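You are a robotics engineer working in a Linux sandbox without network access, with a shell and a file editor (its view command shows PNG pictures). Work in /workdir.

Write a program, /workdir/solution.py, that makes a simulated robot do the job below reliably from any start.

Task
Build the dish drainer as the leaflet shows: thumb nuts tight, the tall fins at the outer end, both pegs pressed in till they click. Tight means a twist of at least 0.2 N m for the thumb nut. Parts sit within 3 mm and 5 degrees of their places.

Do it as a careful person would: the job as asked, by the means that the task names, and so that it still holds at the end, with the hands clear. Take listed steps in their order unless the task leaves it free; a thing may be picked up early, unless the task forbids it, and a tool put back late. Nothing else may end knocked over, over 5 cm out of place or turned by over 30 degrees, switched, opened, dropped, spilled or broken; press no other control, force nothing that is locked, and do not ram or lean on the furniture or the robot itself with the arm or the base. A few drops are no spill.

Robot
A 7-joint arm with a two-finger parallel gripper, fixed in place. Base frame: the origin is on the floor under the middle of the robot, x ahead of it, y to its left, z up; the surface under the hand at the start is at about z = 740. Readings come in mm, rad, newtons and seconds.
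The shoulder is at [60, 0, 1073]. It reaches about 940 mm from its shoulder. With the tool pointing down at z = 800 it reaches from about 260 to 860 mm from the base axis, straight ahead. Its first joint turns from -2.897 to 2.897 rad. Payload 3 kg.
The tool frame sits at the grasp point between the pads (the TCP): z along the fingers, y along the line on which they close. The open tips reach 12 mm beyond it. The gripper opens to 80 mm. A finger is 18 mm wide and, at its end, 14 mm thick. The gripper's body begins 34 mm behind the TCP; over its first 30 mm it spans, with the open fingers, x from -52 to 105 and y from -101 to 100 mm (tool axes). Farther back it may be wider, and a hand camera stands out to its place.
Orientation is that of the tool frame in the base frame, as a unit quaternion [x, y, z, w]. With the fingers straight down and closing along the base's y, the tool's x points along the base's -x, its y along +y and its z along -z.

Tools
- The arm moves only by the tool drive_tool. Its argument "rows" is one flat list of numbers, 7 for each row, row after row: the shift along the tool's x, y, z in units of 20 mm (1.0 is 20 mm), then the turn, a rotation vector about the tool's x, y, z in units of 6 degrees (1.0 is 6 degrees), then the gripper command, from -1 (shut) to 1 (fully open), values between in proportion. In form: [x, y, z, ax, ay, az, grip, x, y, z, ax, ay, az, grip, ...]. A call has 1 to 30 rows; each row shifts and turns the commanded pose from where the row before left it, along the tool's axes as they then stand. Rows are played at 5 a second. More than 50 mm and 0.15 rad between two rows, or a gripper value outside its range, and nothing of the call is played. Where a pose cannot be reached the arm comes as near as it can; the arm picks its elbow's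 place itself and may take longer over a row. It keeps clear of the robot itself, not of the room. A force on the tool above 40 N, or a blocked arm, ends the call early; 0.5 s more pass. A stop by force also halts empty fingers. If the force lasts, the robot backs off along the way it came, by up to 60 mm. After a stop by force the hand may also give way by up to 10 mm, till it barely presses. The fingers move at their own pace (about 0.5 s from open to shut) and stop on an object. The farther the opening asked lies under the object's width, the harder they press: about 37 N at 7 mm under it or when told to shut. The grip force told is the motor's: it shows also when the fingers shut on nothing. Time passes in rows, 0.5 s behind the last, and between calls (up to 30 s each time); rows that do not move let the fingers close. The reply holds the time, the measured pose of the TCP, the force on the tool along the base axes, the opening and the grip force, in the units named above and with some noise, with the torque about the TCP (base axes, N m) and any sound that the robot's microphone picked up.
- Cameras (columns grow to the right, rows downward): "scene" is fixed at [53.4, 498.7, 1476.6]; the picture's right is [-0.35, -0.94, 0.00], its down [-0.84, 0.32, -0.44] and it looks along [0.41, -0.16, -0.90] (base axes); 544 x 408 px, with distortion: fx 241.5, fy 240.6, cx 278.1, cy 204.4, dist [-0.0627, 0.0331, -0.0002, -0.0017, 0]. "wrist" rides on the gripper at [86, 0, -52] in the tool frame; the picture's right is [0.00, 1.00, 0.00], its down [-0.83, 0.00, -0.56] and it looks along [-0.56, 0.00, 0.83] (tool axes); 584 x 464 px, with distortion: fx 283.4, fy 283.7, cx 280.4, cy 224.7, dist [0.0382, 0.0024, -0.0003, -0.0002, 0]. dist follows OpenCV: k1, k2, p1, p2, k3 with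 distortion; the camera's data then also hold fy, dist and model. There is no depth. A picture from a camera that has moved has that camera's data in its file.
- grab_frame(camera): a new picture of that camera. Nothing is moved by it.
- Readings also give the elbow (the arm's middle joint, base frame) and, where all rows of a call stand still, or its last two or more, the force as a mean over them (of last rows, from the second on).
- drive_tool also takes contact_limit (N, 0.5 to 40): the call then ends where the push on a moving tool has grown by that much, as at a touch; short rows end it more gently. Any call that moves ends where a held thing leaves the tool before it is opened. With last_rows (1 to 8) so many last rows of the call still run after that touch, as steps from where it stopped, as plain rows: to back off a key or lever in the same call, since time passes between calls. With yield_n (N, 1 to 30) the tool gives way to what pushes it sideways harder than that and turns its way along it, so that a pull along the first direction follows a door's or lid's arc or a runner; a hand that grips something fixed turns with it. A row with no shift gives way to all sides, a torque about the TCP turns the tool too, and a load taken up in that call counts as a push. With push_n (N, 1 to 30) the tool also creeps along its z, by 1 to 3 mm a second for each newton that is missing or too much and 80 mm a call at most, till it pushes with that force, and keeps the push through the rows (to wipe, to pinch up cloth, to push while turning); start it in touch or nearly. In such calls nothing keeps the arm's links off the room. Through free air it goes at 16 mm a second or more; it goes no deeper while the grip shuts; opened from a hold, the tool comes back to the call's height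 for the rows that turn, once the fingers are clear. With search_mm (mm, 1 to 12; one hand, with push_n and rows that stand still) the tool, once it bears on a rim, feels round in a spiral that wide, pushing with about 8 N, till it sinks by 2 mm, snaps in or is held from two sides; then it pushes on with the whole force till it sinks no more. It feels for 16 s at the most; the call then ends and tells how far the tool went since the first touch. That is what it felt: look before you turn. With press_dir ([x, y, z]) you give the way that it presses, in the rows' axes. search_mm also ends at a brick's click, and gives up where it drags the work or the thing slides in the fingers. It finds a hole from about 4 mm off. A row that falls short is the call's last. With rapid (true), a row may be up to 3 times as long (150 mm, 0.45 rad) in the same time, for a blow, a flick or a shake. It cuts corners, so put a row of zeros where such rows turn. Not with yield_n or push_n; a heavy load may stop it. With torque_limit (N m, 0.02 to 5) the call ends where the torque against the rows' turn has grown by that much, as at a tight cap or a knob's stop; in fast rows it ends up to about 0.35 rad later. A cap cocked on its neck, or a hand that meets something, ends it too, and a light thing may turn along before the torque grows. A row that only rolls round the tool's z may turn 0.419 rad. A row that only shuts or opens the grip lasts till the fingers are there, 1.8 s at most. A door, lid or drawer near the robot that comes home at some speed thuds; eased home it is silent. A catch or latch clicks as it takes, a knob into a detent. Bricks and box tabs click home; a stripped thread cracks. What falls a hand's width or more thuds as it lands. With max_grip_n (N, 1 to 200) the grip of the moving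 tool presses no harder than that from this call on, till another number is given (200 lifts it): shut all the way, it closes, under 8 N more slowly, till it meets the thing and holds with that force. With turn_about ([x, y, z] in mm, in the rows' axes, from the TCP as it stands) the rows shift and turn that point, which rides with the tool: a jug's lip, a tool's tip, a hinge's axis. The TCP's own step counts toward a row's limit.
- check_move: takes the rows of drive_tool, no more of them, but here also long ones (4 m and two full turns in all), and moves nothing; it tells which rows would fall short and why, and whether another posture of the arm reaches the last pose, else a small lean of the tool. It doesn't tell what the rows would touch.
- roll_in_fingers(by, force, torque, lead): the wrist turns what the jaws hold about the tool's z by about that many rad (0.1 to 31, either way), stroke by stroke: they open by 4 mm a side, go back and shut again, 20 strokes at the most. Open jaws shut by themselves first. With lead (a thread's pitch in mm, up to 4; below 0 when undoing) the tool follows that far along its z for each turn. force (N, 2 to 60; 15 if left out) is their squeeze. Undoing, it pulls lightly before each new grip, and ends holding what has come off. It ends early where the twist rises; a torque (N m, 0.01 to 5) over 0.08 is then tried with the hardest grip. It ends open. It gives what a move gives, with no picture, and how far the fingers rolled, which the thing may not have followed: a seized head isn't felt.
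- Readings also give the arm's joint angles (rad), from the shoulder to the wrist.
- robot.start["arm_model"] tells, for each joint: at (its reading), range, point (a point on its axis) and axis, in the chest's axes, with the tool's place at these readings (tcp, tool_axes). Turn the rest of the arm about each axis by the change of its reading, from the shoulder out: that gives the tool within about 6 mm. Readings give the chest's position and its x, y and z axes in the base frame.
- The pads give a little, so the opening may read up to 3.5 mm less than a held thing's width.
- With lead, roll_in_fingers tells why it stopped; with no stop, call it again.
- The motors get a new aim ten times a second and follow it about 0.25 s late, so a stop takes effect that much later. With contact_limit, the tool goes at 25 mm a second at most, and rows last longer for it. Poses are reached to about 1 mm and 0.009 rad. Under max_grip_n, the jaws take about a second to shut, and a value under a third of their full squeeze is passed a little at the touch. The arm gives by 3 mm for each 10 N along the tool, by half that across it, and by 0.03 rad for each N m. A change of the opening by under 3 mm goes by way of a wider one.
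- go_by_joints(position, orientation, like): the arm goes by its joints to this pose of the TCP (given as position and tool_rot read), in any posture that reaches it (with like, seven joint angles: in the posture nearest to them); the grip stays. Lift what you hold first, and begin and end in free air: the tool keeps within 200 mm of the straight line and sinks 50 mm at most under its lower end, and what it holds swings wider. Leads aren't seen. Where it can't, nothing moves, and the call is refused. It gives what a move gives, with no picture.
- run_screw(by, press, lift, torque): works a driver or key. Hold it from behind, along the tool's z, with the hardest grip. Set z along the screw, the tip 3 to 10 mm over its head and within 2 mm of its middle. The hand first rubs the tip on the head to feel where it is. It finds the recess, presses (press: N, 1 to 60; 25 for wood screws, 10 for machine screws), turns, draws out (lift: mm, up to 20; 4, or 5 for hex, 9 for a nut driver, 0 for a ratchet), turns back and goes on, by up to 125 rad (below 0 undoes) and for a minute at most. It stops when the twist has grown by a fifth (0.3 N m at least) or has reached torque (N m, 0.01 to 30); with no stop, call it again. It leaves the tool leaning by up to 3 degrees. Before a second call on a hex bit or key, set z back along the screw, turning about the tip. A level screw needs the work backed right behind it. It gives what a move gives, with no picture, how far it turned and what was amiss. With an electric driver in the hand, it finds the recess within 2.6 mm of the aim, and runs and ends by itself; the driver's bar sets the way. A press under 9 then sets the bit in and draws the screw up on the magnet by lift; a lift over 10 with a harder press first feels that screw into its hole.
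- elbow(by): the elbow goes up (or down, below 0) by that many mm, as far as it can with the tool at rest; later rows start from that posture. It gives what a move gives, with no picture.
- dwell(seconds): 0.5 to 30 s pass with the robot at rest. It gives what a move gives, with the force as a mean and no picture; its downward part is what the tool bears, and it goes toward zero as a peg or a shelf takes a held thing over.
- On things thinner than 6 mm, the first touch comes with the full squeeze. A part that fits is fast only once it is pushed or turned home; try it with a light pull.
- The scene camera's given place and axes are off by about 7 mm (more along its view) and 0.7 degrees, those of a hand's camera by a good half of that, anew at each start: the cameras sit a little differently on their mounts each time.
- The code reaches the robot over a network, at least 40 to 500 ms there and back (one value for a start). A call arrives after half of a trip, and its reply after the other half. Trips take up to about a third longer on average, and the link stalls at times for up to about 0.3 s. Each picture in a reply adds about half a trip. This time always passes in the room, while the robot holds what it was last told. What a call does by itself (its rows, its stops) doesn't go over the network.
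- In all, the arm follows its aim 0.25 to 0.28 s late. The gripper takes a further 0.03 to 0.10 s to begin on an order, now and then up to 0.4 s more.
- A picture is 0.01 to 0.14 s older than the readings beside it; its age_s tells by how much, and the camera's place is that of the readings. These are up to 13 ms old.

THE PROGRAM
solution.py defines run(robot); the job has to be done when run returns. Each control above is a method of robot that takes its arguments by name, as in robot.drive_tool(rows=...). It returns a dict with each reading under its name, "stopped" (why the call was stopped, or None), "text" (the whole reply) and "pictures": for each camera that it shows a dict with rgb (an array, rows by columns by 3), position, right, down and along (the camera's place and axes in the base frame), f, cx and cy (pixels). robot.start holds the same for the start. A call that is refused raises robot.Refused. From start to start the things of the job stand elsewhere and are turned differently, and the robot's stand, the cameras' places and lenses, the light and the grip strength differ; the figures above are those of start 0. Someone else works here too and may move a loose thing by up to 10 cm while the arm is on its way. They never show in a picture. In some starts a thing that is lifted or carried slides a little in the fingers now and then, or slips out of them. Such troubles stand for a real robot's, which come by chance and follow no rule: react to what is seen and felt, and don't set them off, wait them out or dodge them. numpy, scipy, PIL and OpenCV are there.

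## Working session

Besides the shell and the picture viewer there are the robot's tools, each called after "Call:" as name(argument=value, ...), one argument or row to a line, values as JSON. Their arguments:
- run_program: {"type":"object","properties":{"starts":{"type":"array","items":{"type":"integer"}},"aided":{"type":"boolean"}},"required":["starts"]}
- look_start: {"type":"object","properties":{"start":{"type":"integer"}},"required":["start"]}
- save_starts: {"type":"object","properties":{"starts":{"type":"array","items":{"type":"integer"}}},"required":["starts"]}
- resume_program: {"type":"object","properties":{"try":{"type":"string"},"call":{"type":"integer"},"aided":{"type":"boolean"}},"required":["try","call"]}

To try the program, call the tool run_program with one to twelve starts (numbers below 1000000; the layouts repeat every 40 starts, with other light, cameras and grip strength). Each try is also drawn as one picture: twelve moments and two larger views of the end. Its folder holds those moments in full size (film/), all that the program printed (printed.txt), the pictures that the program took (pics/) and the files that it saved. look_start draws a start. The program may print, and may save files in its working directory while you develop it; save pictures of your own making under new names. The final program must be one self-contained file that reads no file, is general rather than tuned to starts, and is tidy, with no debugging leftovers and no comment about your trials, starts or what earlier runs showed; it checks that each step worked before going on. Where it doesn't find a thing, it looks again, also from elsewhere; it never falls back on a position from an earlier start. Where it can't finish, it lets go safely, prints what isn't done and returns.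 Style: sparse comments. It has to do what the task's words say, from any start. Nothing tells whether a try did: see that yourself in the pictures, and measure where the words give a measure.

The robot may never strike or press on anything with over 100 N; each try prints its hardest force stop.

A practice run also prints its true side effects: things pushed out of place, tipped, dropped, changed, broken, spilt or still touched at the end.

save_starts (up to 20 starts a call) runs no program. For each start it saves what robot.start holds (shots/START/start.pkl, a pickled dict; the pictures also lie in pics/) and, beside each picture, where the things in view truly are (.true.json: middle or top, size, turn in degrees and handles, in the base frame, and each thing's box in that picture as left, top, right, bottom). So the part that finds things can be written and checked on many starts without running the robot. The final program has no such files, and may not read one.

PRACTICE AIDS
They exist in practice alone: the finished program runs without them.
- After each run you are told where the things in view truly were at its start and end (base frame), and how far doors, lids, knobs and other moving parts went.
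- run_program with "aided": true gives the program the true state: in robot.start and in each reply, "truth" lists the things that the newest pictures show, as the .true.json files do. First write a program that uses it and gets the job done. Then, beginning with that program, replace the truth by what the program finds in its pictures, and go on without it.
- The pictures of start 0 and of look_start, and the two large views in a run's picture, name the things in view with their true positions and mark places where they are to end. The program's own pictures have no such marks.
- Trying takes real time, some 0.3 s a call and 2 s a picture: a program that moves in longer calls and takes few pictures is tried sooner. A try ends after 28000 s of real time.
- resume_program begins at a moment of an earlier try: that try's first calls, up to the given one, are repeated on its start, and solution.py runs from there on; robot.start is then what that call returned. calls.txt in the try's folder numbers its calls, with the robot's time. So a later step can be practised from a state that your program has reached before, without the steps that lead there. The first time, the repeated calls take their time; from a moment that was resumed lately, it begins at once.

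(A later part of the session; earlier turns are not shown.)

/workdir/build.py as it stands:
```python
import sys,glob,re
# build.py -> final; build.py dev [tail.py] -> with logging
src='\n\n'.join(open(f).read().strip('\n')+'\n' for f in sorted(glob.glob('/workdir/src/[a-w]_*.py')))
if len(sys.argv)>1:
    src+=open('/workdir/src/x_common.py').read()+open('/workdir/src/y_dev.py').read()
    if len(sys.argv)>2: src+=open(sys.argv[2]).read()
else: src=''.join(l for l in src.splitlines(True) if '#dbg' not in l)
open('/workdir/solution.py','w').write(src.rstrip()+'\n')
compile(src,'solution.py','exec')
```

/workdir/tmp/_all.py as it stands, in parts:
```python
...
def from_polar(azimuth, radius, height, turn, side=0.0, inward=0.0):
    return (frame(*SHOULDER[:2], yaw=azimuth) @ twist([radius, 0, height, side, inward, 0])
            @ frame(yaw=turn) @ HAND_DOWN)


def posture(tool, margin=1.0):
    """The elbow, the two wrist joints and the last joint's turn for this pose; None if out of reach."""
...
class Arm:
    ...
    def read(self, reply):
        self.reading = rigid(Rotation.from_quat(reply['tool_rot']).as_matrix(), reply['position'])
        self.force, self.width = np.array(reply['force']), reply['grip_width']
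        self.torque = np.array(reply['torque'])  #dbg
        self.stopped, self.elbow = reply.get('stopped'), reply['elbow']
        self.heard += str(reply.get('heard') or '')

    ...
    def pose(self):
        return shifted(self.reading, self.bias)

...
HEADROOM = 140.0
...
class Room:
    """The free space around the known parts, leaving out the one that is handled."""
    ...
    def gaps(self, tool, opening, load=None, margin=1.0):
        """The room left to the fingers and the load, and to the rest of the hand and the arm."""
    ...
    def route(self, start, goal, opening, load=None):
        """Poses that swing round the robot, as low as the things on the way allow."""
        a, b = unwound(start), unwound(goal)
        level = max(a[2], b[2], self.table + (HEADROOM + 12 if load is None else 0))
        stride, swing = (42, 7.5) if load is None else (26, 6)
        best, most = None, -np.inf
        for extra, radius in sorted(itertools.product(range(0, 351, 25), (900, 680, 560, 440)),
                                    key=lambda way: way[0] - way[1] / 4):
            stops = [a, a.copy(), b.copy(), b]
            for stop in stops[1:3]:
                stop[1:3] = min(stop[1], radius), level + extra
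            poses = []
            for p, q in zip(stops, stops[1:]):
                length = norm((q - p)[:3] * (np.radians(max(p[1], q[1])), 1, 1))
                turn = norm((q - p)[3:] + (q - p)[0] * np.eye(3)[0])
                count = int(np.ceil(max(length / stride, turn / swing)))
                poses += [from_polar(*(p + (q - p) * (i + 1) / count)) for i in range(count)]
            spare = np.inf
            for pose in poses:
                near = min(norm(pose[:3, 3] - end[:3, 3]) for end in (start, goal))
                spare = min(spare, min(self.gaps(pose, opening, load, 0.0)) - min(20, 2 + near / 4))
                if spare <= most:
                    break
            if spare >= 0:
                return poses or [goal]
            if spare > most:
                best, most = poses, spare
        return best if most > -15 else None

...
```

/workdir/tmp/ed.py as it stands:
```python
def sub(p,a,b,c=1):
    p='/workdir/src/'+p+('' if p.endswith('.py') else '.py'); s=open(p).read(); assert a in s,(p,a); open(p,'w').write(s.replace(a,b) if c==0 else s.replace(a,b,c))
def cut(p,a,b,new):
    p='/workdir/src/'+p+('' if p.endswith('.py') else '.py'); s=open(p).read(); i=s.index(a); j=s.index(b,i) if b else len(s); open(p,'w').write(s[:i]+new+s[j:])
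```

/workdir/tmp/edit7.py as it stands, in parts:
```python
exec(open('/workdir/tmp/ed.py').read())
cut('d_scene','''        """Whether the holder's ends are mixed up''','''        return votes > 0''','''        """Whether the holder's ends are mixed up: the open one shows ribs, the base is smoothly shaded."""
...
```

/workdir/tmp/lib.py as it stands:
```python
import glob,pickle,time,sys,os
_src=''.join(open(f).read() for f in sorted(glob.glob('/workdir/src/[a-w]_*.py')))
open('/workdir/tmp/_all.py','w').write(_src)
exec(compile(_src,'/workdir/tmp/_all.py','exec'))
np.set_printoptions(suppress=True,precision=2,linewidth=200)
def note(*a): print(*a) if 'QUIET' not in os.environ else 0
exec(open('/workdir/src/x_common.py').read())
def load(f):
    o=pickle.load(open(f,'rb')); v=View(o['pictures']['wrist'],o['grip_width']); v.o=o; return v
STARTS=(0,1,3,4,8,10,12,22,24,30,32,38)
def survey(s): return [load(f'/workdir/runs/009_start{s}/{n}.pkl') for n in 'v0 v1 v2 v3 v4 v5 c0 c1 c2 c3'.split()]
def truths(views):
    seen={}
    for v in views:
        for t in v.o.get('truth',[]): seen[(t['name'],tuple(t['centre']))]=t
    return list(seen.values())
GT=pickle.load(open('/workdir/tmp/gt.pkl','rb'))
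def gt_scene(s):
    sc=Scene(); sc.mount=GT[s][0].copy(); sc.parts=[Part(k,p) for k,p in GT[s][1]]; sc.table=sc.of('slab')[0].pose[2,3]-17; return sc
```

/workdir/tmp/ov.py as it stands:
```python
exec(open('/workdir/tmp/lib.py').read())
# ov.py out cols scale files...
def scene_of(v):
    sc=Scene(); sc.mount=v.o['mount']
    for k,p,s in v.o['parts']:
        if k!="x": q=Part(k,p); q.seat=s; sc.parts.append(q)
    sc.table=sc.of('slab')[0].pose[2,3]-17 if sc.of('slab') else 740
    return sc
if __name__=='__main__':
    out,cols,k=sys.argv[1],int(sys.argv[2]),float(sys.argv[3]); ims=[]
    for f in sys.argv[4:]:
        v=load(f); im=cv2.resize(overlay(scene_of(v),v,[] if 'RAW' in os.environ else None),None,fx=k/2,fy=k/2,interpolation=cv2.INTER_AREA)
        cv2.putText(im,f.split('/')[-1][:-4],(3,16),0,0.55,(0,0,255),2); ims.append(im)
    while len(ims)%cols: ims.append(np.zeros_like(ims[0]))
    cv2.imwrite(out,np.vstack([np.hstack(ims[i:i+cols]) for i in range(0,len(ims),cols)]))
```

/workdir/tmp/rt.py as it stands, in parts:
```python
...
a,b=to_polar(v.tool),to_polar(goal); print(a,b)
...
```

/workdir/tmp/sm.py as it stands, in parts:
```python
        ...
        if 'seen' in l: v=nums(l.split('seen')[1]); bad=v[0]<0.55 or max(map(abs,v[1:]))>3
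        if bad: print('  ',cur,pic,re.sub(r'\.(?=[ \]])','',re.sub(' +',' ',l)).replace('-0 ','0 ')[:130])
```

```bash
cd /workdir; cat > tmp/edit8.py <<'E'
exec(open('/workdir/tmp/ed.py').read())
cut('g_plan','''        level = max(a[2], b[2], self.table''','''            poses = []
''','''        floor = self.table + (HEADROOM + 12 if load is None else 0)
        stride, swing = (42, 7.5) if load is None else (26, 6)
        margin, best, most = 0.0 if posture(start, 0.0) else -1.0, None, -np.inf
        ways = sorted(itertools.product(range(0, 351, 25), (900, 680, 560, 440)),
                      key=lambda way: way[0] - way[1] / 4)
        for level, (extra, radius) in itertools.product((max(a[2], b[2], floor), floor), ways):
            stops = [a, a.copy(), b.copy(), b]
            for stop in stops[1:3]:
                stop[1:3] = min(stop[1], radius), max(stop[2], level) + extra
''')
sub('g_plan','min(self.gaps(pose, opening, load, 0.0))','min(self.gaps(pose, opening, load, margin))')
E
python3 tmp/edit8.py; cat > tmp/t3.py <<'E'
import os; os.environ['QUIET']='1'
__name__='x'; exec(open('/workdir/tmp/ov.py').read())
v=load('/workdir/runs/038_start206/p0738.pkl'); sc=scene_of(v); sc.parts=[p for p in sc.parts if not(p.kind=='peg' and p.seat is None and p.pose[2,2]<.5)]
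room=Room(sc)
for z in (895,955,1045):
  for b in ([87,581,1022,-59,3,2],[84,644,1023,0,0,22],[80,622,1022,114,-4,-2]):
    t=time.time(); r=room.route(from_polar(82,585,z,218,15,-19),from_polar(*b),80); print(z,b,r and len(r),'%.1f'%(time.time()-t), r and [posture(p,-3)[3].round() for p in r[:8]])
E
python3 tmp/t3.py; sed -i "s/if bad: print(/if bad and not('no route' in l and 'no route' in L[i-1]): print(/" tmp/sm.py
```

```text
895 [87, 581, 1022, -59, 3, 2] 13 0.1 [np.float64(-105.0), np.float64(-103.0), np.float64(-101.0), np.float64(-98.0), np.float64(-95.0), np.float64(-91.0), np.float64(-87.0), np.float64(-82.0)]
895 [84, 644, 1023, 0, 0, 22] 21 0.1 [np.float64(-105.0), np.float64(-102.0), np.float64(-99.0), np.float64(-96.0), np.float64(-92.0), np.float64(-87.0), np.float64(-83.0), np.float64(-78.0)]
895 [80, 622, 1022, 114, -4, -2] 35 0.2 [np.float64(-101.0), np.float64(-96.0), np.float64(-91.0), np.float64(-86.0), np.float64(-80.0), np.float64(-75.0), np.float64(-69.0), np.float64(-64.0)]
955 [87, 581, 1022, -59, 3, 2] 15 0.0 [np.float64(-117.0), np.float64(-120.0), np.float64(-116.0), np.float64(-112.0), np.float64(-108.0), np.float64(-103.0), np.float64(-98.0), np.float64(-93.0)]
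955 [84, 644, 1023, 0, 0, 22] 23 0.0 [np.float64(-118.0), np.float64(-120.0), np.float64(-116.0), np.float64(-111.0), np.float64(-106.0), np.float64(-101.0), np.float64(-96.0), np.float64(-91.0)]
955 [80, 622, 1022, 114, -4, -2] 37 0.0 [np.float64(-117.0), np.float64(-120.0), np.float64(-114.0), np.float64(-108.0), np.float64(-102.0), np.float64(-95.0), np.float64(-89.0), np.float64(-83.0)]
1045 [87, 581, 1022, -59, 3, 2] 14 0.0 [np.float64(-118.0), np.float64(-113.0), np.float64(-109.0), np.float64(-104.0), np.float64(-99.0), np.float64(-94.0), np.float64(-89.0), np.float64(-84.0)]
1045 [84, 644, 1023, 0, 0, 22] 22 0.0 [np.float64(-117.0), np.float64(-113.0), np.float64(-108.0), np.float64(-102.0), np.float64(-97.0), np.float64(-91.0), np.float64(-86.0), np.float64(-80.0)]
1045 [80, 622, 1022, 114, -4, -2] 36 0.0 [np.float64(-116.0), np.float64(-109.0), np.float64(-103.0), np.float64(-97.0), np.float64(-90.0), np.float64(-84.0), np.float64(-77.0), np.float64(-71.0)]
```

```bash
cd /workdir; python3 build.py; python3 tmp/lint.py; python3 build.py dev
```

```text
unused run
undefined []
2232 lines; blank runs Counter({2: 125, 3: 99})
```

Call:
run_program(
  starts=[212,213,214,219,220,221,222,223,224,225,226,227],
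  aided=false,
)

```text
start 212: the program ran to its end; ended at 1539 s after 939 calls; force stops 0; side effects: none; picture: runs/039_start212/film.png
truly, at the start (base frame, mm): drainer slab middle [583.0, 347.0, 765.0], turned -46.0 degrees; notched rail middle [512.0, 589.0, 751.0], turned -40.0 degrees; notched rail middle [417.0, 277.0, 751.0], turned 146.0 degrees; tall plate fin middle [280.0, 641.0, 795.0], turned -40.0 degrees; tall plate fin middle [358.0, 575.0, 795.0], turned -40.0 degrees; tall plate fin middle [384.0, 553.0, 795.0], turned -40.0 degrees; short plate fin middle [306.0, 619.0, 779.0], turned -40.0 degrees; short plate fin middle [332.0, 597.0, 779.0], turned -40.0 degrees; short plate fin middle [410.0, 531.0, 779.0], turned -40.0 degrees; cutlery holder middle [614.0, 79.0, 781.0], turned 87.0 degrees; cutlery divider middle [757.0, 166.0, 809.0], turned -41.0 degrees; thumb nut middle [208.0, 453.0, 748.0], turned -45.0 degrees; thumb nut middle [249.0, 418.0, 748.0], turned 139.0 degrees; thumb nut middle [686.0, -20.0, 748.0], turned 108.0 degrees; thumb nut middle [897.0, 51.0, 748.0], turned -72.0 degrees; drying peg middle [799.0, 129.0, 808.0], turned 139.0 degrees
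truly, at the end (base frame, mm): drainer slab middle [582.0, 347.0, 765.0], turned -46.0 degrees; notched rail middle [564.0, 431.0, 768.0], turned -46.0 degrees; notched rail middle [500.0, 368.0, 768.0], turned -46.0 degrees; tall plate fin middle [523.0, 409.0, 806.0], turned -46.0 degrees; tall plate fin middle [504.0, 428.0, 806.0], turned -46.0 degrees; tall plate fin middle [485.0, 448.0, 806.0], turned -46.0 degrees; short plate fin middle [560.0, 371.0, 790.0], turned -46.0 degrees; short plate fin middle [541.0, 390.0, 790.0], turned 134.0 degrees; short plate fin middle [579.0, 351.0, 790.0], turned -46.0 degrees; cutlery holder middle [696.0, 284.0, 798.0], turned -46.0 degrees; cutlery divider middle [695.0, 284.0, 812.0], turned -46.0 degrees; thumb nut middle [428.0, 442.0, 787.0], turned -71.0 degrees; thumb nut middle [492.0, 505.0, 787.0], turned 130.0 degrees; thumb nut middle [572.0, 293.0, 787.0], turned 56.0 degrees; thumb nut middle [637.0, 355.0, 787.0], turned 130.0 degrees; drying peg middle [612.0, 257.0, 808.0], turned 148.0 degrees
Trying again: something has been moved.
Trying again: the short fin slipped out of the fingers.
The drainer is built.

start 213: the program ran to its end; ended at 1285 s after 818 calls; force stops 0; side effects: none; picture: runs/039_start213/film.png
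truly, at the start (base frame, mm): drainer slab middle [492.0, 369.0, 765.0], turned -44.0 degrees; notched rail middle [333.0, 316.0, 751.0], turned -53.0 degrees; notched rail middle [378.0, 152.0, 751.0], turned -40.0 degrees; tall plate fin middle [192.0, 735.0, 795.0], turned -57.0 degrees; tall plate fin middle [248.0, 650.0, 795.0], turned -57.0 degrees; tall plate fin middle [267.0, 621.0, 795.0], turned -57.0 degrees; short plate fin middle [211.0, 706.0, 779.0], turned -57.0 degrees; short plate fin middle [230.0, 678.0, 779.0], turned -57.0 degrees; short plate fin middle [286.0, 593.0, 779.0], turned -57.0 degrees; cutlery holder middle [797.0, 55.0, 781.0], turned -134.0 degrees; cutlery divider middle [614.0, 68.0, 809.0], turned -69.0 degrees; thumb nut middle [151.0, 380.0, 748.0], turned 169.0 degrees; thumb nut middle [171.0, 451.0, 748.0], turned 54.0 degrees; thumb nut middle [522.0, 87.0, 748.0], turned -141.0 degrees; thumb nut middle [591.0, -109.0, 748.0], turned -7.0 degrees; drying peg middle [634.0, 16.0, 808.0], turned 111.0 degrees
truly, at the end (base frame, mm): drainer slab middle [492.0, 366.0, 765.0], turned -45.0 degrees; notched rail middle [409.0, 385.0, 768.0], turned -45.0 degrees; notched rail middle [474.0, 449.0, 768.0], turned 135.0 degrees; tall plate fin middle [432.0, 426.0, 806.0], turned -45.0 degrees; tall plate fin middle [413.0, 445.0, 806.0], turned -45.0 degrees; tall plate fin middle [394.0, 464.0, 806.0], turned -45.0 degrees; short plate fin middle [489.0, 370.0, 790.0], turned -45.0 degrees; short plate fin middle [470.0, 388.0, 790.0], turned -45.0 degrees; short plate fin middle [451.0, 408.0, 790.0], turned -45.0 degrees; cutlery holder middle [607.0, 306.0, 798.0], turned -44.0 degrees; cutlery divider middle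 [607.0, 305.0, 812.0], turned -44.0 degrees; thumb nut middle [399.0, 522.0, 787.0], turned 127.0 degrees; thumb nut middle [335.0, 458.0, 787.0], turned 10.0 degrees; thumb nut middle [547.0, 376.0, 787.0], turned -128.0 degrees; thumb nut middle [484.0, 312.0, 787.0], turned -6.0 degrees; drying peg middle [524.0, 276.0, 807.0], turned 136.0 degrees
The drainer is built.

start 214: the program ran to its end; ended at 1301 s after 754 calls; force stops 0; side effects: none; picture: runs/039_start214/film.png
truly, at the start (base frame, mm): drainer slab middle [410.0, 440.0, 765.0], turned -43.0 degrees; notched rail middle [206.0, 406.0, 751.0], turned -32.0 degrees; notched rail middle [294.0, 200.0, 751.0], turned -38.0 degrees; tall plate fin middle [100.0, 766.0, 795.0], turned -58.0 degrees; tall plate fin middle [154.0, 679.0, 795.0], turned -58.0 degrees; tall plate fin middle [172.0, 650.0, 795.0], turned -58.0 degrees; short plate fin middle [118.0, 737.0, 779.0], turned -58.0 degrees; short plate fin middle [190.0, 622.0, 779.0], turned -58.0 degrees; cutlery holder middle [739.0, 324.0, 781.0], turned 18.0 degrees; cutlery divider middle [529.0, 196.0, 809.0], turned -51.0 degrees; thumb nut middle [433.0, 127.0, 748.0], turned -114.0 degrees; thumb nut middle [503.0, -33.0, 748.0], turned -18.0 degrees; drying peg middle [565.0, 153.0, 808.0], turned 129.0 degrees; drying peg middle [600.0, 109.0, 808.0], turned 129.0 degrees; dish drainer leaflet middle [561.0, 623.0, 873.0], turned -44.0 degrees
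truly, at the end (base frame, mm): drainer slab middle [411.0, 437.0, 765.0], turned -43.0 degrees; notched rail middle [327.0, 453.0, 768.0], turned -43.0 degrees; notched rail middle [389.0, 519.0, 768.0], turned -43.0 degrees; tall plate fin middle [349.0, 496.0, 806.0], turned -43.0 degrees; tall plate fin middle [328.0, 513.0, 806.0], turned -43.0 degrees; tall plate fin middle [309.0, 532.0, 806.0], turned -43.0 degrees; short plate fin middle [406.0, 440.0, 790.0], turned -43.0 degrees; short plate fin middle [387.0, 459.0, 790.0], turned -43.0 degrees; short plate fin middle [368.0, 478.0, 790.0], turned -43.0 degrees; cutlery holder middle [527.0, 379.0, 798.0], turned 137.0 degrees; cutlery divider middle [527.0, 380.0, 812.0], turned -43.0 degrees; thumb nut middle [403.0, 382.0, 787.0], turned 93.0 degrees; thumb nut middle [465.0, 448.0, 787.0], turned -142.0 degrees; drying peg middle [444.0, 348.0, 807.0], turned 152.0 degrees; drying peg middle [499.0, 298.0, 808.0], turned 152.0 degrees; peg holder middle [565.0, 153.0, 758.0], turned -51.0 degrees
The drainer is built.

start 219: the program ran to its end; ended at 1410 s after 846 calls; force stops 0; side effects: none; picture: runs/039_start219/film.png
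truly, at the start (base frame, mm): drainer slab middle [580.0, 384.0, 765.0], turned -39.0 degrees; notched rail middle [370.0, 328.0, 751.0], turned 138.0 degrees; notched rail middle [560.0, 172.0, 751.0], turned -53.0 degrees; tall plate fin middle [271.0, 678.0, 795.0], turned -34.0 degrees; tall plate fin middle [356.0, 621.0, 795.0], turned -34.0 degrees; tall plate fin middle [384.0, 602.0, 795.0], turned -34.0 degrees; short plate fin middle [299.0, 659.0, 779.0], turned -34.0 degrees; short plate fin middle [327.0, 640.0, 779.0], turned -34.0 degrees; short plate fin middle [412.0, 583.0, 779.0], turned -34.0 degrees; cutlery holder middle [930.0, 166.0, 781.0], turned 153.0 degrees; cutlery divider middle [755.0, 137.0, 809.0], turned -42.0 degrees; thumb nut middle [303.0, 478.0, 748.0], turned 53.0 degrees; thumb nut middle [158.0, 572.0, 748.0], turned 43.0 degrees; thumb nut middle [510.0, 107.0, 748.0], turned 92.0 degrees; thumb nut middle [741.0, -89.0, 748.0], turned -30.0 degrees; drying peg middle [797.0, 100.0, 808.0], turned 138.0 degrees
truly, at the end (base frame, mm): drainer slab middle [579.0, 385.0, 765.0], turned -39.0 degrees; notched rail middle [494.0, 395.0, 768.0], turned 141.0 degrees; notched rail middle [551.0, 465.0, 768.0], turned -39.0 degrees; tall plate fin middle [512.0, 438.0, 806.0], turned -39.0 degrees; tall plate fin middle [491.0, 455.0, 806.0], turned -39.0 degrees; tall plate fin middle [470.0, 472.0, 806.0], turned -39.0 degrees; short plate fin middle [554.0, 405.0, 790.0], turned -39.0 degrees; short plate fin middle [533.0, 421.0, 790.0], turned -39.0 degrees; short plate fin middle [575.0, 388.0, 790.0], turned -39.0 degrees; cutlery holder middle [699.0, 337.0, 798.0], turned 142.0 degrees; cutlery divider middle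 [699.0, 337.0, 812.0], turned -38.0 degrees; thumb nut middle [632.0, 400.0, 787.0], turned 32.0 degrees; thumb nut middle [575.0, 330.0, 787.0], turned 1.0 degrees; thumb nut middle [413.0, 460.0, 787.0], turned -2.0 degrees; drying peg middle [618.0, 299.0, 807.0], turned 156.0 degrees; drying peg middle [677.0, 252.0, 807.0], turned 156.0 degrees
The drainer is built.

start 220: the program ran to its end; ended at 1744 s after 853 calls; force stops 0; side effects: none; picture: runs/039_start220/film.png
truly, at the start (base frame, mm): drainer slab middle [415.0, 439.0, 765.0], turned -41.0 degrees; notched rail middle [98.0, 487.0, 751.0], turned 131.0 degrees; notched rail middle [349.0, 221.0, 751.0], turned -8.0 degrees; tall plate fin middle [104.0, 731.0, 795.0], turned -48.0 degrees; tall plate fin middle [172.0, 655.0, 795.0], turned -48.0 degrees; tall plate fin middle [194.0, 630.0, 795.0], turned -48.0 degrees; short plate fin middle [126.0, 706.0, 779.0], turned -48.0 degrees; short plate fin middle [149.0, 681.0, 779.0], turned -48.0 degrees; short plate fin middle [217.0, 605.0, 779.0], turned -48.0 degrees; cutlery holder middle [687.0, 277.0, 781.0], turned -145.0 degrees; cutlery divider middle [581.0, 197.0, 809.0], turned -73.0 degrees; thumb nut middle [90.0, 587.0, 748.0], turned -141.0 degrees; thumb nut middle [27.0, 636.0, 748.0], turned -152.0 degrees; thumb nut middle [462.0, 101.0, 748.0], turned 73.0 degrees; thumb nut middle [527.0, 48.0, 748.0], turned 142.0 degrees; drying peg middle [598.0, 144.0, 808.0], turned 107.0 degrees
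truly, at the end (base frame, mm): drainer slab middle [413.0, 437.0, 765.0], turned -41.0 degrees; notched rail middle [388.0, 518.0, 768.0], turned 139.0 degrees; notched rail middle [329.0, 451.0, 768.0], turned 139.0 degrees; tall plate fin middle [348.0, 494.0, 806.0], turned -41.0 degrees; tall plate fin middle [328.0, 511.0, 806.0], turned -41.0 degrees; tall plate fin middle [308.0, 529.0, 806.0], turned -41.0 degrees; short plate fin middle [388.0, 458.0, 790.0], turned -41.0 degrees; short plate fin middle [368.0, 476.0, 790.0], turned -41.0 degrees; short plate fin middle [409.0, 440.0, 790.0], turned -41.0 degrees; cutlery holder middle [531.0, 382.0, 798.0], turned -41.0 degrees; cutlery divider middle [531.0, 381.0, 812.0], turned -41.0 degrees; thumb nut middle [466.0, 449.0, 787.0], turned -153.0 degrees; thumb nut middle [407.0, 382.0, 787.0], turned -128.0 degrees; thumb nut middle [311.0, 587.0, 787.0], turned 104.0 degrees; thumb nut middle [251.0, 520.0, 787.0], turned -177.0 degrees; drying peg middle [449.0, 349.0, 808.0], turned 141.0 degrees
Trying again: the short fin slipped out of the fingers.
The drainer is built.

start 221: the program ran to its end; ended at 1269 s after 796 calls; force stops 0; side effects: none; picture: runs/039_start221/film.png
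truly, at the start (base frame, mm): drainer slab middle [495.0, 445.0, 765.0], turned -47.0 degrees; notched rail middle [285.0, 401.0, 751.0], turned -20.0 degrees; notched rail middle [519.0, 134.0, 751.0], turned 147.0 degrees; tall plate fin middle [130.0, 704.0, 795.0], turned -45.0 degrees; tall plate fin middle [202.0, 632.0, 795.0], turned -45.0 degrees; tall plate fin middle [226.0, 608.0, 795.0], turned -45.0 degrees; short plate fin middle [154.0, 680.0, 779.0], turned -45.0 degrees; short plate fin middle [178.0, 656.0, 779.0], turned -45.0 degrees; short plate fin middle [250.0, 584.0, 779.0], turned -45.0 degrees; cutlery holder middle [774.0, 428.0, 781.0], turned 82.0 degrees; cutlery divider middle [625.0, 183.0, 809.0], turned -52.0 degrees; thumb nut middle [431.0, 122.0, 748.0], turned 95.0 degrees; thumb nut middle [647.0, -22.0, 748.0], turned -33.0 degrees; drying peg middle [659.0, 139.0, 808.0], turned 128.0 degrees; drying peg middle [694.0, 95.0, 808.0], turned 128.0 degrees; peg holder middle [659.0, 139.0, 758.0], turned -52.0 degrees
truly, at the end (base frame, mm): drainer slab middle [495.0, 445.0, 765.0], turned -47.0 degrees; notched rail middle [413.0, 468.0, 768.0], turned -47.0 degrees; notched rail middle [479.0, 529.0, 768.0], turned -47.0 degrees; tall plate fin middle [437.0, 508.0, 806.0], turned -47.0 degrees; tall plate fin middle [418.0, 528.0, 806.0], turned -47.0 degrees; tall plate fin middle [400.0, 548.0, 806.0], turned -47.0 degrees; short plate fin middle [491.0, 449.0, 790.0], turned -47.0 degrees; short plate fin middle [473.0, 469.0, 790.0], turned -47.0 degrees; short plate fin middle [455.0, 488.0, 790.0], turned -47.0 degrees; cutlery holder middle [607.0, 378.0, 798.0], turned 133.0 degrees; cutlery divider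 middle [608.0, 378.0, 812.0], turned -47.0 degrees; thumb nut middle [483.0, 390.0, 787.0], turned -12.0 degrees; thumb nut middle [550.0, 452.0, 787.0], turned -61.0 degrees; drying peg middle [573.0, 298.0, 807.0], turned 132.0 degrees; drying peg middle [522.0, 354.0, 808.0], turned 157.0 degrees; peg holder middle [659.0, 139.0, 758.0], turned -52.0 degrees
Trying again: the peg slipped out of the fingers.
The drainer is built.

start 222: the program ran to its end; ended at 1349 s after 851 calls; force stops 0; side effects: none; picture: runs/039_start222/film.png
truly, at the start (base frame, mm): drainer slab middle [461.0, 490.0, 765.0], turned -47.0 degrees; notched rail middle [258.0, 433.0, 751.0], turned -7.0 degrees; notched rail middle [462.0, 237.0, 751.0], turned -39.0 degrees; tall plate fin middle [161.0, 782.0, 795.0], turned -32.0 degrees; tall plate fin middle [247.0, 727.0, 795.0], turned -32.0 degrees; tall plate fin middle [276.0, 709.0, 795.0], turned -32.0 degrees; short plate fin middle [190.0, 763.0, 779.0], turned -32.0 degrees; short plate fin middle [218.0, 745.0, 779.0], turned -32.0 degrees; short plate fin middle [305.0, 690.0, 779.0], turned -32.0 degrees; cutlery holder middle [702.0, 347.0, 781.0], turned -46.0 degrees; cutlery divider middle [657.0, 247.0, 809.0], turned -40.0 degrees; thumb nut middle [198.0, 585.0, 748.0], turned -133.0 degrees; thumb nut middle [158.0, 618.0, 748.0], turned 54.0 degrees; thumb nut middle [647.0, 131.0, 748.0], turned -46.0 degrees; thumb nut middle [609.0, 197.0, 748.0], turned 91.0 degrees; drying peg middle [699.0, 211.0, 808.0], turned 140.0 degrees
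truly, at the end (base frame, mm): drainer slab middle [459.0, 489.0, 765.0], turned -47.0 degrees; notched rail middle [442.0, 572.0, 768.0], turned -47.0 degrees; notched rail middle [377.0, 511.0, 768.0], turned 133.0 degrees; tall plate fin middle [401.0, 551.0, 806.0], turned -47.0 degrees; tall plate fin middle [382.0, 571.0, 806.0], turned -47.0 degrees; tall plate fin middle [364.0, 590.0, 806.0], turned -47.0 degrees; short plate fin middle [437.0, 512.0, 790.0], turned -47.0 degrees; short plate fin middle [419.0, 532.0, 790.0], turned -47.0 degrees; short plate fin middle [456.0, 492.0, 790.0], turned -47.0 degrees; cutlery holder middle [571.0, 424.0, 798.0], turned -46.0 degrees; cutlery divider middle [570.0, 424.0, 812.0], turned -46.0 degrees; thumb nut middle [371.0, 648.0, 787.0], turned -105.0 degrees; thumb nut middle [448.0, 435.0, 787.0], turned 57.0 degrees; thumb nut middle [306.0, 587.0, 787.0], turned -40.0 degrees; thumb nut middle [513.0, 496.0, 787.0], turned 144.0 degrees; drying peg middle [538.0, 344.0, 808.0], turned 163.0 degrees
The drainer is built.

start 223: the program ran to its end; ended at 1346 s after 849 calls; force stops 0; side effects: none; picture: runs/039_start223/film.png
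truly, at the start (base frame, mm): drainer slab middle [523.0, 421.0, 765.0], turned -46.0 degrees; notched rail middle [256.0, 374.0, 751.0], turned -46.0 degrees; notched rail middle [474.0, 227.0, 751.0], turned -17.0 degrees; tall plate fin middle [239.0, 751.0, 795.0], turned -29.0 degrees; tall plate fin middle [328.0, 702.0, 795.0], turned -29.0 degrees; tall plate fin middle [358.0, 686.0, 795.0], turned -29.0 degrees; short plate fin middle [268.0, 735.0, 779.0], turned -29.0 degrees; short plate fin middle [298.0, 719.0, 779.0], turned -29.0 degrees; short plate fin middle [388.0, 670.0, 779.0], turned -29.0 degrees; cutlery holder middle [753.0, 255.0, 781.0], turned -153.0 degrees; cutlery divider middle [661.0, 169.0, 809.0], turned -48.0 degrees; thumb nut middle [574.0, 117.0, 748.0], turned -35.0 degrees; thumb nut middle [704.0, -35.0, 748.0], turned -146.0 degrees; drying peg middle [698.0, 128.0, 808.0], turned 132.0 degrees; drying peg middle [736.0, 86.0, 808.0], turned 132.0 degrees; peg holder middle [698.0, 128.0, 758.0], turned -48.0 degrees
truly, at the end (base frame, mm): drainer slab middle [522.0, 423.0, 765.0], turned -46.0 degrees; notched rail middle [440.0, 444.0, 768.0], turned -46.0 degrees; notched rail middle [505.0, 506.0, 768.0], turned 135.0 degrees; tall plate fin middle [463.0, 484.0, 806.0], turned -47.0 degrees; tall plate fin middle [444.0, 503.0, 806.0], turned -47.0 degrees; tall plate fin middle [425.0, 523.0, 806.0], turned -47.0 degrees; short plate fin middle [519.0, 427.0, 790.0], turned -47.0 degrees; short plate fin middle [500.0, 446.0, 790.0], turned -47.0 degrees; short plate fin middle [481.0, 465.0, 790.0], turned -47.0 degrees; cutlery holder middle [637.0, 361.0, 798.0], turned -45.0 degrees; cutlery divider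 middle [637.0, 361.0, 812.0], turned -45.0 degrees; thumb nut middle [577.0, 432.0, 787.0], turned -72.0 degrees; thumb nut middle [512.0, 369.0, 787.0], turned -40.0 degrees; drying peg middle [604.0, 280.0, 808.0], turned 148.0 degrees; drying peg middle [552.0, 333.0, 807.0], turned 164.0 degrees; dish drainer leaflet middle [758.0, 522.0, 873.0], turned -51.0 degrees
Trying again: something has been moved.
The drainer is built.

start 224: the program ran to its end; ended at 3849 s after 1838 calls; force stops 4, the hardest at 40 N; side effects: none; picture: runs/039_start224/film.png
truly, at the start (base frame, mm): drainer slab middle [449.0, 421.0, 765.0], turned -45.0 degrees; notched rail middle [269.0, 368.0, 751.0], turned -49.0 degrees; notched rail middle [620.0, 273.0, 751.0], turned -133.0 degrees; tall plate fin middle [152.0, 769.0, 795.0], turned -46.0 degrees; tall plate fin middle [223.0, 696.0, 795.0], turned -46.0 degrees; tall plate fin middle [246.0, 672.0, 795.0], turned -46.0 degrees; short plate fin middle [175.0, 745.0, 779.0], turned -46.0 degrees; short plate fin middle [199.0, 721.0, 779.0], turned -46.0 degrees; short plate fin middle [270.0, 647.0, 779.0], turned -46.0 degrees; cutlery holder middle [822.0, 186.0, 781.0], turned -23.0 degrees; cutlery divider middle [645.0, 200.0, 809.0], turned -44.0 degrees; thumb nut middle [185.0, 508.0, 748.0], turned -37.0 degrees; thumb nut middle [493.0, 163.0, 748.0], turned -150.0 degrees; thumb nut middle [759.0, -6.0, 748.0], turned -131.0 degrees; drying peg middle [685.0, 162.0, 808.0], turned 136.0 degrees; drying peg middle [726.0, 123.0, 808.0], turned 136.0 degrees
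truly, at the end (base frame, mm): drainer slab middle [449.0, 418.0, 765.0], turned -45.0 degrees; notched rail middle [366.0, 438.0, 768.0], turned -45.0 degrees; notched rail middle [431.0, 500.0, 768.0], turned -45.0 degrees; tall plate fin middle [389.0, 478.0, 806.0], turned -46.0 degrees; tall plate fin middle [370.0, 498.0, 806.0], turned -46.0 degrees; tall plate fin middle [351.0, 517.0, 806.0], turned -46.0 degrees; short plate fin middle [445.0, 421.0, 790.0], turned -46.0 degrees; short plate fin middle [426.0, 440.0, 790.0], turned -46.0 degrees; short plate fin middle [407.0, 459.0, 790.0], turned 134.0 degrees; cutlery holder middle [564.0, 356.0, 798.0], turned 135.0 degrees; cutlery divider middle [563.0, 356.0, 812.0], turned -45.0 degrees; thumb nut middle [504.0, 427.0, 787.0], turned -49.0 degrees; thumb nut middle [440.0, 364.0, 787.0], turned 90.0 degrees; thumb nut middle [357.0, 575.0, 787.0], turned -106.0 degrees; thumb nut middle [293.0, 511.0, 787.0], turned -81.0 degrees; drying peg middle [532.0, 275.0, 807.0], turned 150.0 degrees
Trying again: something has been moved.
Trying again: the short fin slipped out of the fingers.
Trying again: the peg slipped out of the fingers.
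Trying again: something has been moved.
The drainer is built.

start 225: the program ran to its end; ended at 1328 s after 768 calls; force stops 0; side effects: none; picture: runs/039_start225/film.png
truly, at the start (base frame, mm): drainer slab middle [438.0, 377.0, 765.0], turned -49.0 degrees; notched rail middle [173.0, 356.0, 751.0], turned -35.0 degrees; notched rail middle [364.0, 190.0, 751.0], turned 155.0 degrees; tall plate fin middle [160.0, 772.0, 795.0], turned -51.0 degrees; tall plate fin middle [224.0, 692.0, 795.0], turned -51.0 degrees; tall plate fin middle [245.0, 666.0, 795.0], turned -51.0 degrees; short plate fin middle [181.0, 746.0, 779.0], turned -51.0 degrees; short plate fin middle [203.0, 719.0, 779.0], turned -51.0 degrees; short plate fin middle [266.0, 639.0, 779.0], turned -51.0 degrees; cutlery holder middle [765.0, 223.0, 781.0], turned 146.0 degrees; cutlery divider middle [560.0, 128.0, 809.0], turned -41.0 degrees; thumb nut middle [71.0, 524.0, 748.0], turned 60.0 degrees; thumb nut middle [42.0, 464.0, 748.0], turned 129.0 degrees; thumb nut middle [469.0, 50.0, 748.0], turned -32.0 degrees; thumb nut middle [543.0, 43.0, 748.0], turned -14.0 degrees; drying peg middle [602.0, 91.0, 808.0], turned 139.0 degrees
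truly, at the end (base frame, mm): drainer slab middle [437.0, 376.0, 765.0], turned -49.0 degrees; notched rail middle [355.0, 401.0, 768.0], turned -49.0 degrees; notched rail middle [424.0, 461.0, 768.0], turned -49.0 degrees; tall plate fin middle [381.0, 441.0, 806.0], turned -49.0 degrees; tall plate fin middle [364.0, 462.0, 806.0], turned -49.0 degrees; tall plate fin middle [346.0, 482.0, 806.0], turned -49.0 degrees; short plate fin middle [433.0, 380.0, 790.0], turned -49.0 degrees; short plate fin middle [416.0, 401.0, 790.0], turned -49.0 degrees; short plate fin middle [398.0, 421.0, 790.0], turned -49.0 degrees; cutlery holder middle [547.0, 305.0, 798.0], turned -49.0 degrees; cutlery divider middle [547.0, 305.0, 812.0], turned -49.0 degrees; thumb nut middle [423.0, 322.0, 787.0], turned 49.0 degrees; thumb nut middle [492.0, 381.0, 787.0], turned -42.0 degrees; drying peg middle [460.0, 284.0, 808.0], turned 160.0 degrees; drying peg middle [510.0, 227.0, 808.0], turned 160.0 degrees; peg holder middle [602.0, 91.0, 758.0], turned -41.0 degrees
The drainer is built.

start 226: the program ran to its end; ended at 1901 s after 1037 calls; force stops 0; side effects: none; picture: runs/039_start226/film.png
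truly, at the start (base frame, mm): drainer slab middle [414.0, 458.0, 765.0], turned -49.0 degrees; notched rail middle [218.0, 418.0, 751.0], turned 144.0 degrees; notched rail middle [394.0, 210.0, 751.0], turned -51.0 degrees; tall plate fin middle [148.0, 786.0, 795.0], turned -38.0 degrees; tall plate fin middle [229.0, 723.0, 795.0], turned -38.0 degrees; tall plate fin middle [256.0, 703.0, 795.0], turned -38.0 degrees; short plate fin middle [175.0, 765.0, 779.0], turned -38.0 degrees; short plate fin middle [202.0, 744.0, 779.0], turned -38.0 degrees; short plate fin middle [283.0, 682.0, 779.0], turned -38.0 degrees; cutlery holder middle [800.0, 243.0, 781.0], turned -163.0 degrees; cutlery divider middle [554.0, 209.0, 809.0], turned -45.0 degrees; thumb nut middle [186.0, 592.0, 748.0], turned 97.0 degrees; thumb nut middle [-13.0, 664.0, 748.0], turned -168.0 degrees; thumb nut middle [501.0, 80.0, 748.0], turned -9.0 degrees; thumb nut middle [544.0, 108.0, 748.0], turned -70.0 degrees; drying peg middle [594.0, 170.0, 808.0], turned 135.0 degrees
truly, at the end (base frame, mm): drainer slab middle [414.0, 455.0, 765.0], turned -49.0 degrees; notched rail middle [333.0, 479.0, 768.0], turned 131.0 degrees; notched rail middle [400.0, 539.0, 768.0], turned -49.0 degrees; tall plate fin middle [358.0, 519.0, 806.0], turned -48.0 degrees; tall plate fin middle [340.0, 539.0, 806.0], turned -48.0 degrees; tall plate fin middle [323.0, 560.0, 806.0], turned -48.0 degrees; short plate fin middle [393.0, 479.0, 790.0], turned -48.0 degrees; short plate fin middle [375.0, 499.0, 790.0], turned -48.0 degrees; short plate fin middle [410.0, 458.0, 790.0], turned -48.0 degrees; cutlery holder middle [525.0, 385.0, 798.0], turned -49.0 degrees; cutlery divider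 middle [524.0, 385.0, 812.0], turned -49.0 degrees; thumb nut middle [401.0, 401.0, 787.0], turned 112.0 degrees; thumb nut middle [333.0, 618.0, 787.0], turned 150.0 degrees; thumb nut middle [265.0, 559.0, 787.0], turned 20.0 degrees; thumb nut middle [469.0, 460.0, 787.0], turned -70.0 degrees; drying peg middle [487.0, 307.0, 808.0], turned 140.0 degrees
Trying again: the peg did not go in.
The drainer is built.

start 227: the program ran to its end; ended at 1672 s after 910 calls; force stops 0; side effects: none; picture: runs/039_start227/film.png
truly, at the start (base frame, mm): drainer slab middle [516.0, 426.0, 765.0], turned 137.0 degrees; notched rail middle [297.0, 385.0, 751.0], turned 155.0 degrees; notched rail middle [541.0, 217.0, 751.0], turned -46.0 degrees; tall plate fin middle [216.0, 739.0, 795.0], turned -55.0 degrees; tall plate fin middle [276.0, 655.0, 795.0], turned -55.0 degrees; tall plate fin middle [295.0, 628.0, 795.0], turned -55.0 degrees; short plate fin middle [236.0, 711.0, 779.0], turned -55.0 degrees; short plate fin middle [256.0, 683.0, 779.0], turned -55.0 degrees; short plate fin middle [315.0, 600.0, 779.0], turned -55.0 degrees; cutlery holder middle [756.0, -34.0, 781.0], turned -133.0 degrees; cutlery divider middle [659.0, 187.0, 809.0], turned -45.0 degrees; thumb nut middle [205.0, 510.0, 748.0], turned -61.0 degrees; thumb nut middle [126.0, 587.0, 748.0], turned -94.0 degrees; thumb nut middle [531.0, 164.0, 748.0], turned -47.0 degrees; thumb nut middle [665.0, 83.0, 748.0], turned 177.0 degrees; drying peg middle [699.0, 148.0, 808.0], turned 135.0 degrees
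truly, at the end (base frame, mm): drainer slab middle [516.0, 424.0, 765.0], turned 137.0 degrees; notched rail middle [599.0, 409.0, 768.0], turned 137.0 degrees; notched rail middle [538.0, 343.0, 768.0], turned -43.0 degrees; tall plate fin middle [578.0, 367.0, 806.0], turned -43.0 degrees; tall plate fin middle [598.0, 349.0, 806.0], turned -43.0 degrees; tall plate fin middle [618.0, 330.0, 806.0], turned -43.0 degrees; short plate fin middle [520.0, 422.0, 790.0], turned -43.0 degrees; short plate fin middle [539.0, 403.0, 790.0], turned -43.0 degrees; short plate fin middle [559.0, 385.0, 790.0], turned -43.0 degrees; cutlery holder middle [398.0, 480.0, 798.0], turned -43.0 degrees; cutlery divider middle [398.0, 481.0, 812.0], turned -43.0 degrees; thumb nut middle [676.0, 338.0, 787.0], turned -133.0 degrees; thumb nut middle [523.0, 479.0, 787.0], turned -119.0 degrees; thumb nut middle [615.0, 272.0, 787.0], turned -39.0 degrees; thumb nut middle [462.0, 413.0, 787.0], turned 170.0 degrees; drying peg middle [427.0, 564.0, 808.0], turned -179.0 degrees
The drainer is built.
```

```bash
cd /workdir; python3 tmp/sm.py 039
```

```text
== 039_start212 1539 END
   rail  023  71 GONE rail [417.4 278.2 752.6]
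   rail  036  106 fallen rail [468 291 752] up [ 0 0 10] 0.92 0.98
   nut  515  848 in hand 0.72 0.81 0.71 0.75 0.43 [ 0.1 0 0.2 0 2.6 0 ]
   short f 690 1135 SLIP [548.9 386.8 908.5]
   short f 708 1160 fallen short fin [554 379 785] up [-10 0 -0] 0.82 0.64
   short f 732 1215 fallen short fin [560 373 785] up [-10 0 -0] 0.81 0.69
   short f 736 1242 to holder [612 48 823] up [0 0 1] tool [83 53 -7]
   short f 785 1316 in hand 0.57 0.95 0.90 0.62 0.81 [ 0.3 0 4.8 0 -0.5 0 ]
== 039_start213 1285 END
   nut  178  339 down [0.5 0.7 4.7] [-0.6 -1.1 -0.6] in row 5: the force on the tool 
   short f 603  991 down [ 0.5 -0.5 3.1] [ 2 1.5 -1.5] in row 5: the force on the tool 
   short f 638 1041 down [ 1.2 -0.2 5.2] [2.5 1.5 0.1] in row 6: the force on the tool 
   short f 677 1104 down [ 0.3 0.6 -1.2] [ 0.4 -0.6 0.5] in row 7: the force on the tool 
== 039_start214 1300 END
   peg  708 1227 slab [0 0 0] 0.56 169
   peg  714 1237 WARN slab relocated [411 436.6 765.5] 0.94
== 039_start219 1410 END
   short f 709 1216 down [ 0.2 0.1 -1.1] [-0.1 0.1 -0.3] in row 6: the force on the tool 
== 039_start220 1742 END
   short f 699 1440 SLIP [217.8 603.8 837.4]
   short f 715 1470 fallen short fin [217 603 779] up [0 0 10] 0.93 0.81
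== 039_start221 1268 END
   holder  665 1073 seen 0.82 [-2.7 3.4 0.1 0 0 0.3]
   peg  712 1154 SLIP [695.7 94.9 885 ]
   peg  728 1178 fallen peg [696 95 809] up [0 0 10] 0.87 0.82
   peg  738 1196 in hand 0.72 0.80 0.88 0.77 0.80 [0 0.1 7 -0.5 0 0 ]
== 039_start222 1348 END
== 039_start223 1346 END
   nut  325  531 GONE nut [572.8 117.2 747.9]
   nut  338  564 fallen nut [634 40 748] up [0 0 10] 0.95 1.10
   short f 648 1065 down [ 0.3 -0.5 4.5] [-0.4 -1 0.3] in row 5: the force on the tool 
   short f 687 1127 down [-0.2 -0.4 -0.4] [-1.1 0.8 3.4] 
== 039_start224 3849 END
   nut  170  322 GONE nut [494.7 161.9 748.1]
   nut  183  355 fallen nut [464 207 748] up [0 0 10] 0.93 1.07
   tall fi 513  919 down [-0.3 -0.1 8.3] [-0.4 -0.1 -3 ] in row 5: the force on the tool 
   short f 595 1037 SLIP [380.6 519.2 946.1]
   short f 613 1062 fallen short fin [298 621 760] up [-8.7 0 4.9] 0.95 0.97
   short f 637 1120 fallen short fin [303 602 745] up [-10 0 0] 0.85 0.92
   short f 644 1163 WARN STOP drive_tool {'push_n': 5} stopped in row 3: the force on the tool passed its limit at 40 N (the readings are from af
   short f 662 1193 fallen short fin [304 603 745] up [-10 0 -0] 0.87 0.93
   short f 686 1256 fallen short fin [342 646 745] up [-10 0 -0] 0.88 0.94
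   short f 710 1315 fallen short fin [352 638 745] up [-10 0 -0] 0.86 0.85
   short f 734 1375 fallen short fin [423 683 745] up [-10 0 -0] 0.82 0.90
   short f 740 1394 move holder [6, 6, 6, 6, 6]
   holder  744 1413 to None [132 510 740] up [0 0 1] tool [68 0 0]
   short f 762 1456 to None [440 273 745] up [-1 0 0] tool [-64 0 0]
   short f 769 1474 WARN STOP drive_tool {'max_grip_n': 200} stopped in row 1: the force on the tool passed its limit at 40 N (the readings are f
   short f 780 1500 to holder [102 527 822] up [0 0 1] tool [ 64 -81 40]
   short f 786 1507 in hand 0.49 0.86 0.38 0.82 0.74 [ 0.1 -0.1 -0.4 -0.1 -4.8 0.2]
   short f 795 1522 seen 0.97 [0 -3.1 0 0 0 -0.7]
   short f 855 1641 down [ 0.2 -0.1 5.1] [-0.6 -0.6 0.5] in row 6: the force on the tool 
   peg  931 1756 SLIP [482.1 327.6 898.2]
   peg  949 1783 fallen peg [504 337 765] up [-10 0 0.4] 0.57 0.43
   peg  974 1840 fallen peg [508 340 765] up [-10 0 0] 0.55 0.49
   peg  992 1886 fallen peg [ 517 -148 766] up [-9.2 0 4 ] 0.33 0.17
   peg  041 2012 fallen peg [508 340 766] up [-10 0 0.4] 0.60 0.54
   peg  066 2076 fallen peg [508 333 764] up [-10 0 -0] 0.64 0.56
   peg  079 2107 fallen peg [ 511 -139 767] up [-9.1 0 4.2] 0.34 0.18
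   peg  134 2238 fallen peg [-70 442 762] up [-9.5 0 -3.1] 0.40 0.20
   peg  159 2303 fallen peg [508 333 764] up [-10 0 -0] 0.67 0.58
   peg  203 2411 fallen peg [506 320 764] up [-10 0 -0] 0.49 0.45
   peg  210 2427 fallen peg [528 312 791] up [-9.8 0 -2.1] 0.15 0.07
   peg  223 2458 fallen peg [506 320 764] up [-10 0 0] 0.56 0.52
   peg  237 2493 fallen peg [-81 428 786] up [-7.5 0 6.6] 0.36 0.18
   peg  250 2525 fallen peg [-178 658 777] up [-8.2 0 5.8] 0.35 0.17
   peg  270 2574 fallen peg [ 554 -152 748] up [-10 0 0.7] 0.38 0.19
   peg  283 2605 fallen peg [505 314 767] up [-9.7 0 2.3] 0.63 0.53
   peg  285 2615 seen 0.52 [0 -1.5 -3.2 0 0 0 ]
   peg  287 2618 GONE peg [508 312.8 767.1]
   peg  343 2748 fallen peg [ 753 -106 780] up [-8.1 0 5.8] 0.23 0.13
   peg  362 2797 fallen peg [-198 631 778] up [-9.1 0 -4.2] 0.34 0.16
   peg  387 2859 fallen peg [506 320 764] up [-10 0 0] 0.60 0.53
   peg  424 2950 fallen peg [ 509 -153 777] up [-8.3 0 -5.5] 0.33 0.16
   peg  438 2981 fallen peg [507 311 765] up [-10 0 0] 0.61 0.57
   peg  458 3026 fallen peg [510 317 768] up [-9.9 0 1.2] 0.32 0.16
   peg  465 3044 fallen peg [ 752 -133 785] up [-8.8 0 4.7] 0.41 0.22
   peg  473 3062 fallen peg [ 763 -199 792] up [-8.9 0 -4.5] 0.39 0.22
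   peg  481 3080 fallen peg [-82 419 774] up [-8.4 0 5.5] 0.39 0.20
   peg  506 3143 fallen peg [508 311 765] up [-10 0 0] 0.60 0.53
   peg  544 3234 fallen peg [ 531 -155 786] up [-8.1 0 5.9] 0.34 0.18
   peg  581 3322 fallen peg [ 753 -102 784] up [-7.6 0 6.5] 0.21 0.11
   peg  612 3401 fallen peg [508 311 766] up [-10 0 0.3] 0.61 0.53
   peg  630 3447 slab [ 0.3 -0.3 -0.1] 0.50 185
   peg  636 3456 WARN slab relocated [450.5 417.4 765.4] 0.86
   peg  642 3476 fallen peg [505 295 765] up [-10 0 0] 0.76 0.64
   peg  648 3509 WARN STOP drive_tool {'push_n': 5} stopped in row 26: the force on the tool passed its limit at 40 N (the readings are from a
   peg  666 3535 fallen peg [507 290 765] up [-10 0 0] 0.71 0.60
   peg  690 3594 fallen peg [510 280 765] up [-10 0 0] 0.77 0.66
   peg  696 3626 WARN STOP drive_tool {'push_n': 5} stopped in row 24: the force on the tool passed its limit at 40 N (the readings are from a
   peg  714 3653 fallen peg [514 275 764] up [-10 0 -0] 0.85 0.76
   peg  718 3678 to None [147 555 749] up [-1 0 0] tool [ 9 -6 36]
   peg  745 3725 in hand 0.49 0.46 0.39 0.60 0.61 [ 0.7 0 3.4 0 -0.4 -0.1]
   peg  745 3725 slab [ 0 1.6 -0.1] 0.90 67
   peg  745 3742 down [0.5 0.8 5 ] [0.1 0.5 0 ] in row 6: the force on the tool 
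== 039_start225 1328 END
   holder  657 1144 sits holder [-5 -1.9 3 0.2 4.8 0.5] 0.71
   holder  657 1144 WARN not seated holder
   holder  669 1177 fallen holder [548 304 798] up [ 0 0 10] 0.93 1.00
   holder  669 1177 WARN there holder
== 039_start226 1900 END
   tall fi 619 1188 down [-0.4 -0.7 10.4] [-0.4 -1.2 -0.1] in row 4: the force on the tool 
   short f 737 1406 down [-0.1 0 4.8] [-0.1 -0.6 0.2] in row 5: the force on the tool 
   holder  768 1440 seen 0.74 [-3.6 -1.1 -0.3 0 0 1.6]
   peg  846 1608 down [1.1 0.5 6.5] [0.3 0.3 0.4] in row 7: the force on the tool 
   peg  890 1653 in hand 0.66 0.74 0.68 0.89 0.80 [-0.1 0 -0.1 0.2 4 0 ]
   peg  934 1720 in hand 0.63 0.75 0.61 0.87 0.78 [-0.1 0 -0.1 -0.6 4.4 0 ]
   peg  934 1786 SETBACK the peg did not go in
   peg  934 1786 to stand [635 130 746] up [0 0 1] tool [17 2 -8]
   peg  978 1790 in hand 0.82 0.75 0.71 0.90 0.80 [-0.1 -0.1 -0.2 0 3.5 0 ]
   peg  037 1900 sits tall fin [ 3.1 -0.1 0.1 0 -1.9 0.4] 0.89
== 039_start227 1672 END
   nut  164  350 slab [-1.6 0.3 -0.1] 0.89 129
   nut  418  771 down [1.1 0 3.8] [ 0.1 -0.6 1 ] in row 6: the force on the tool 
   short f 748 1392 down [-0.6 0.5 -1.4] [0.8 3.6 0.4] 
```

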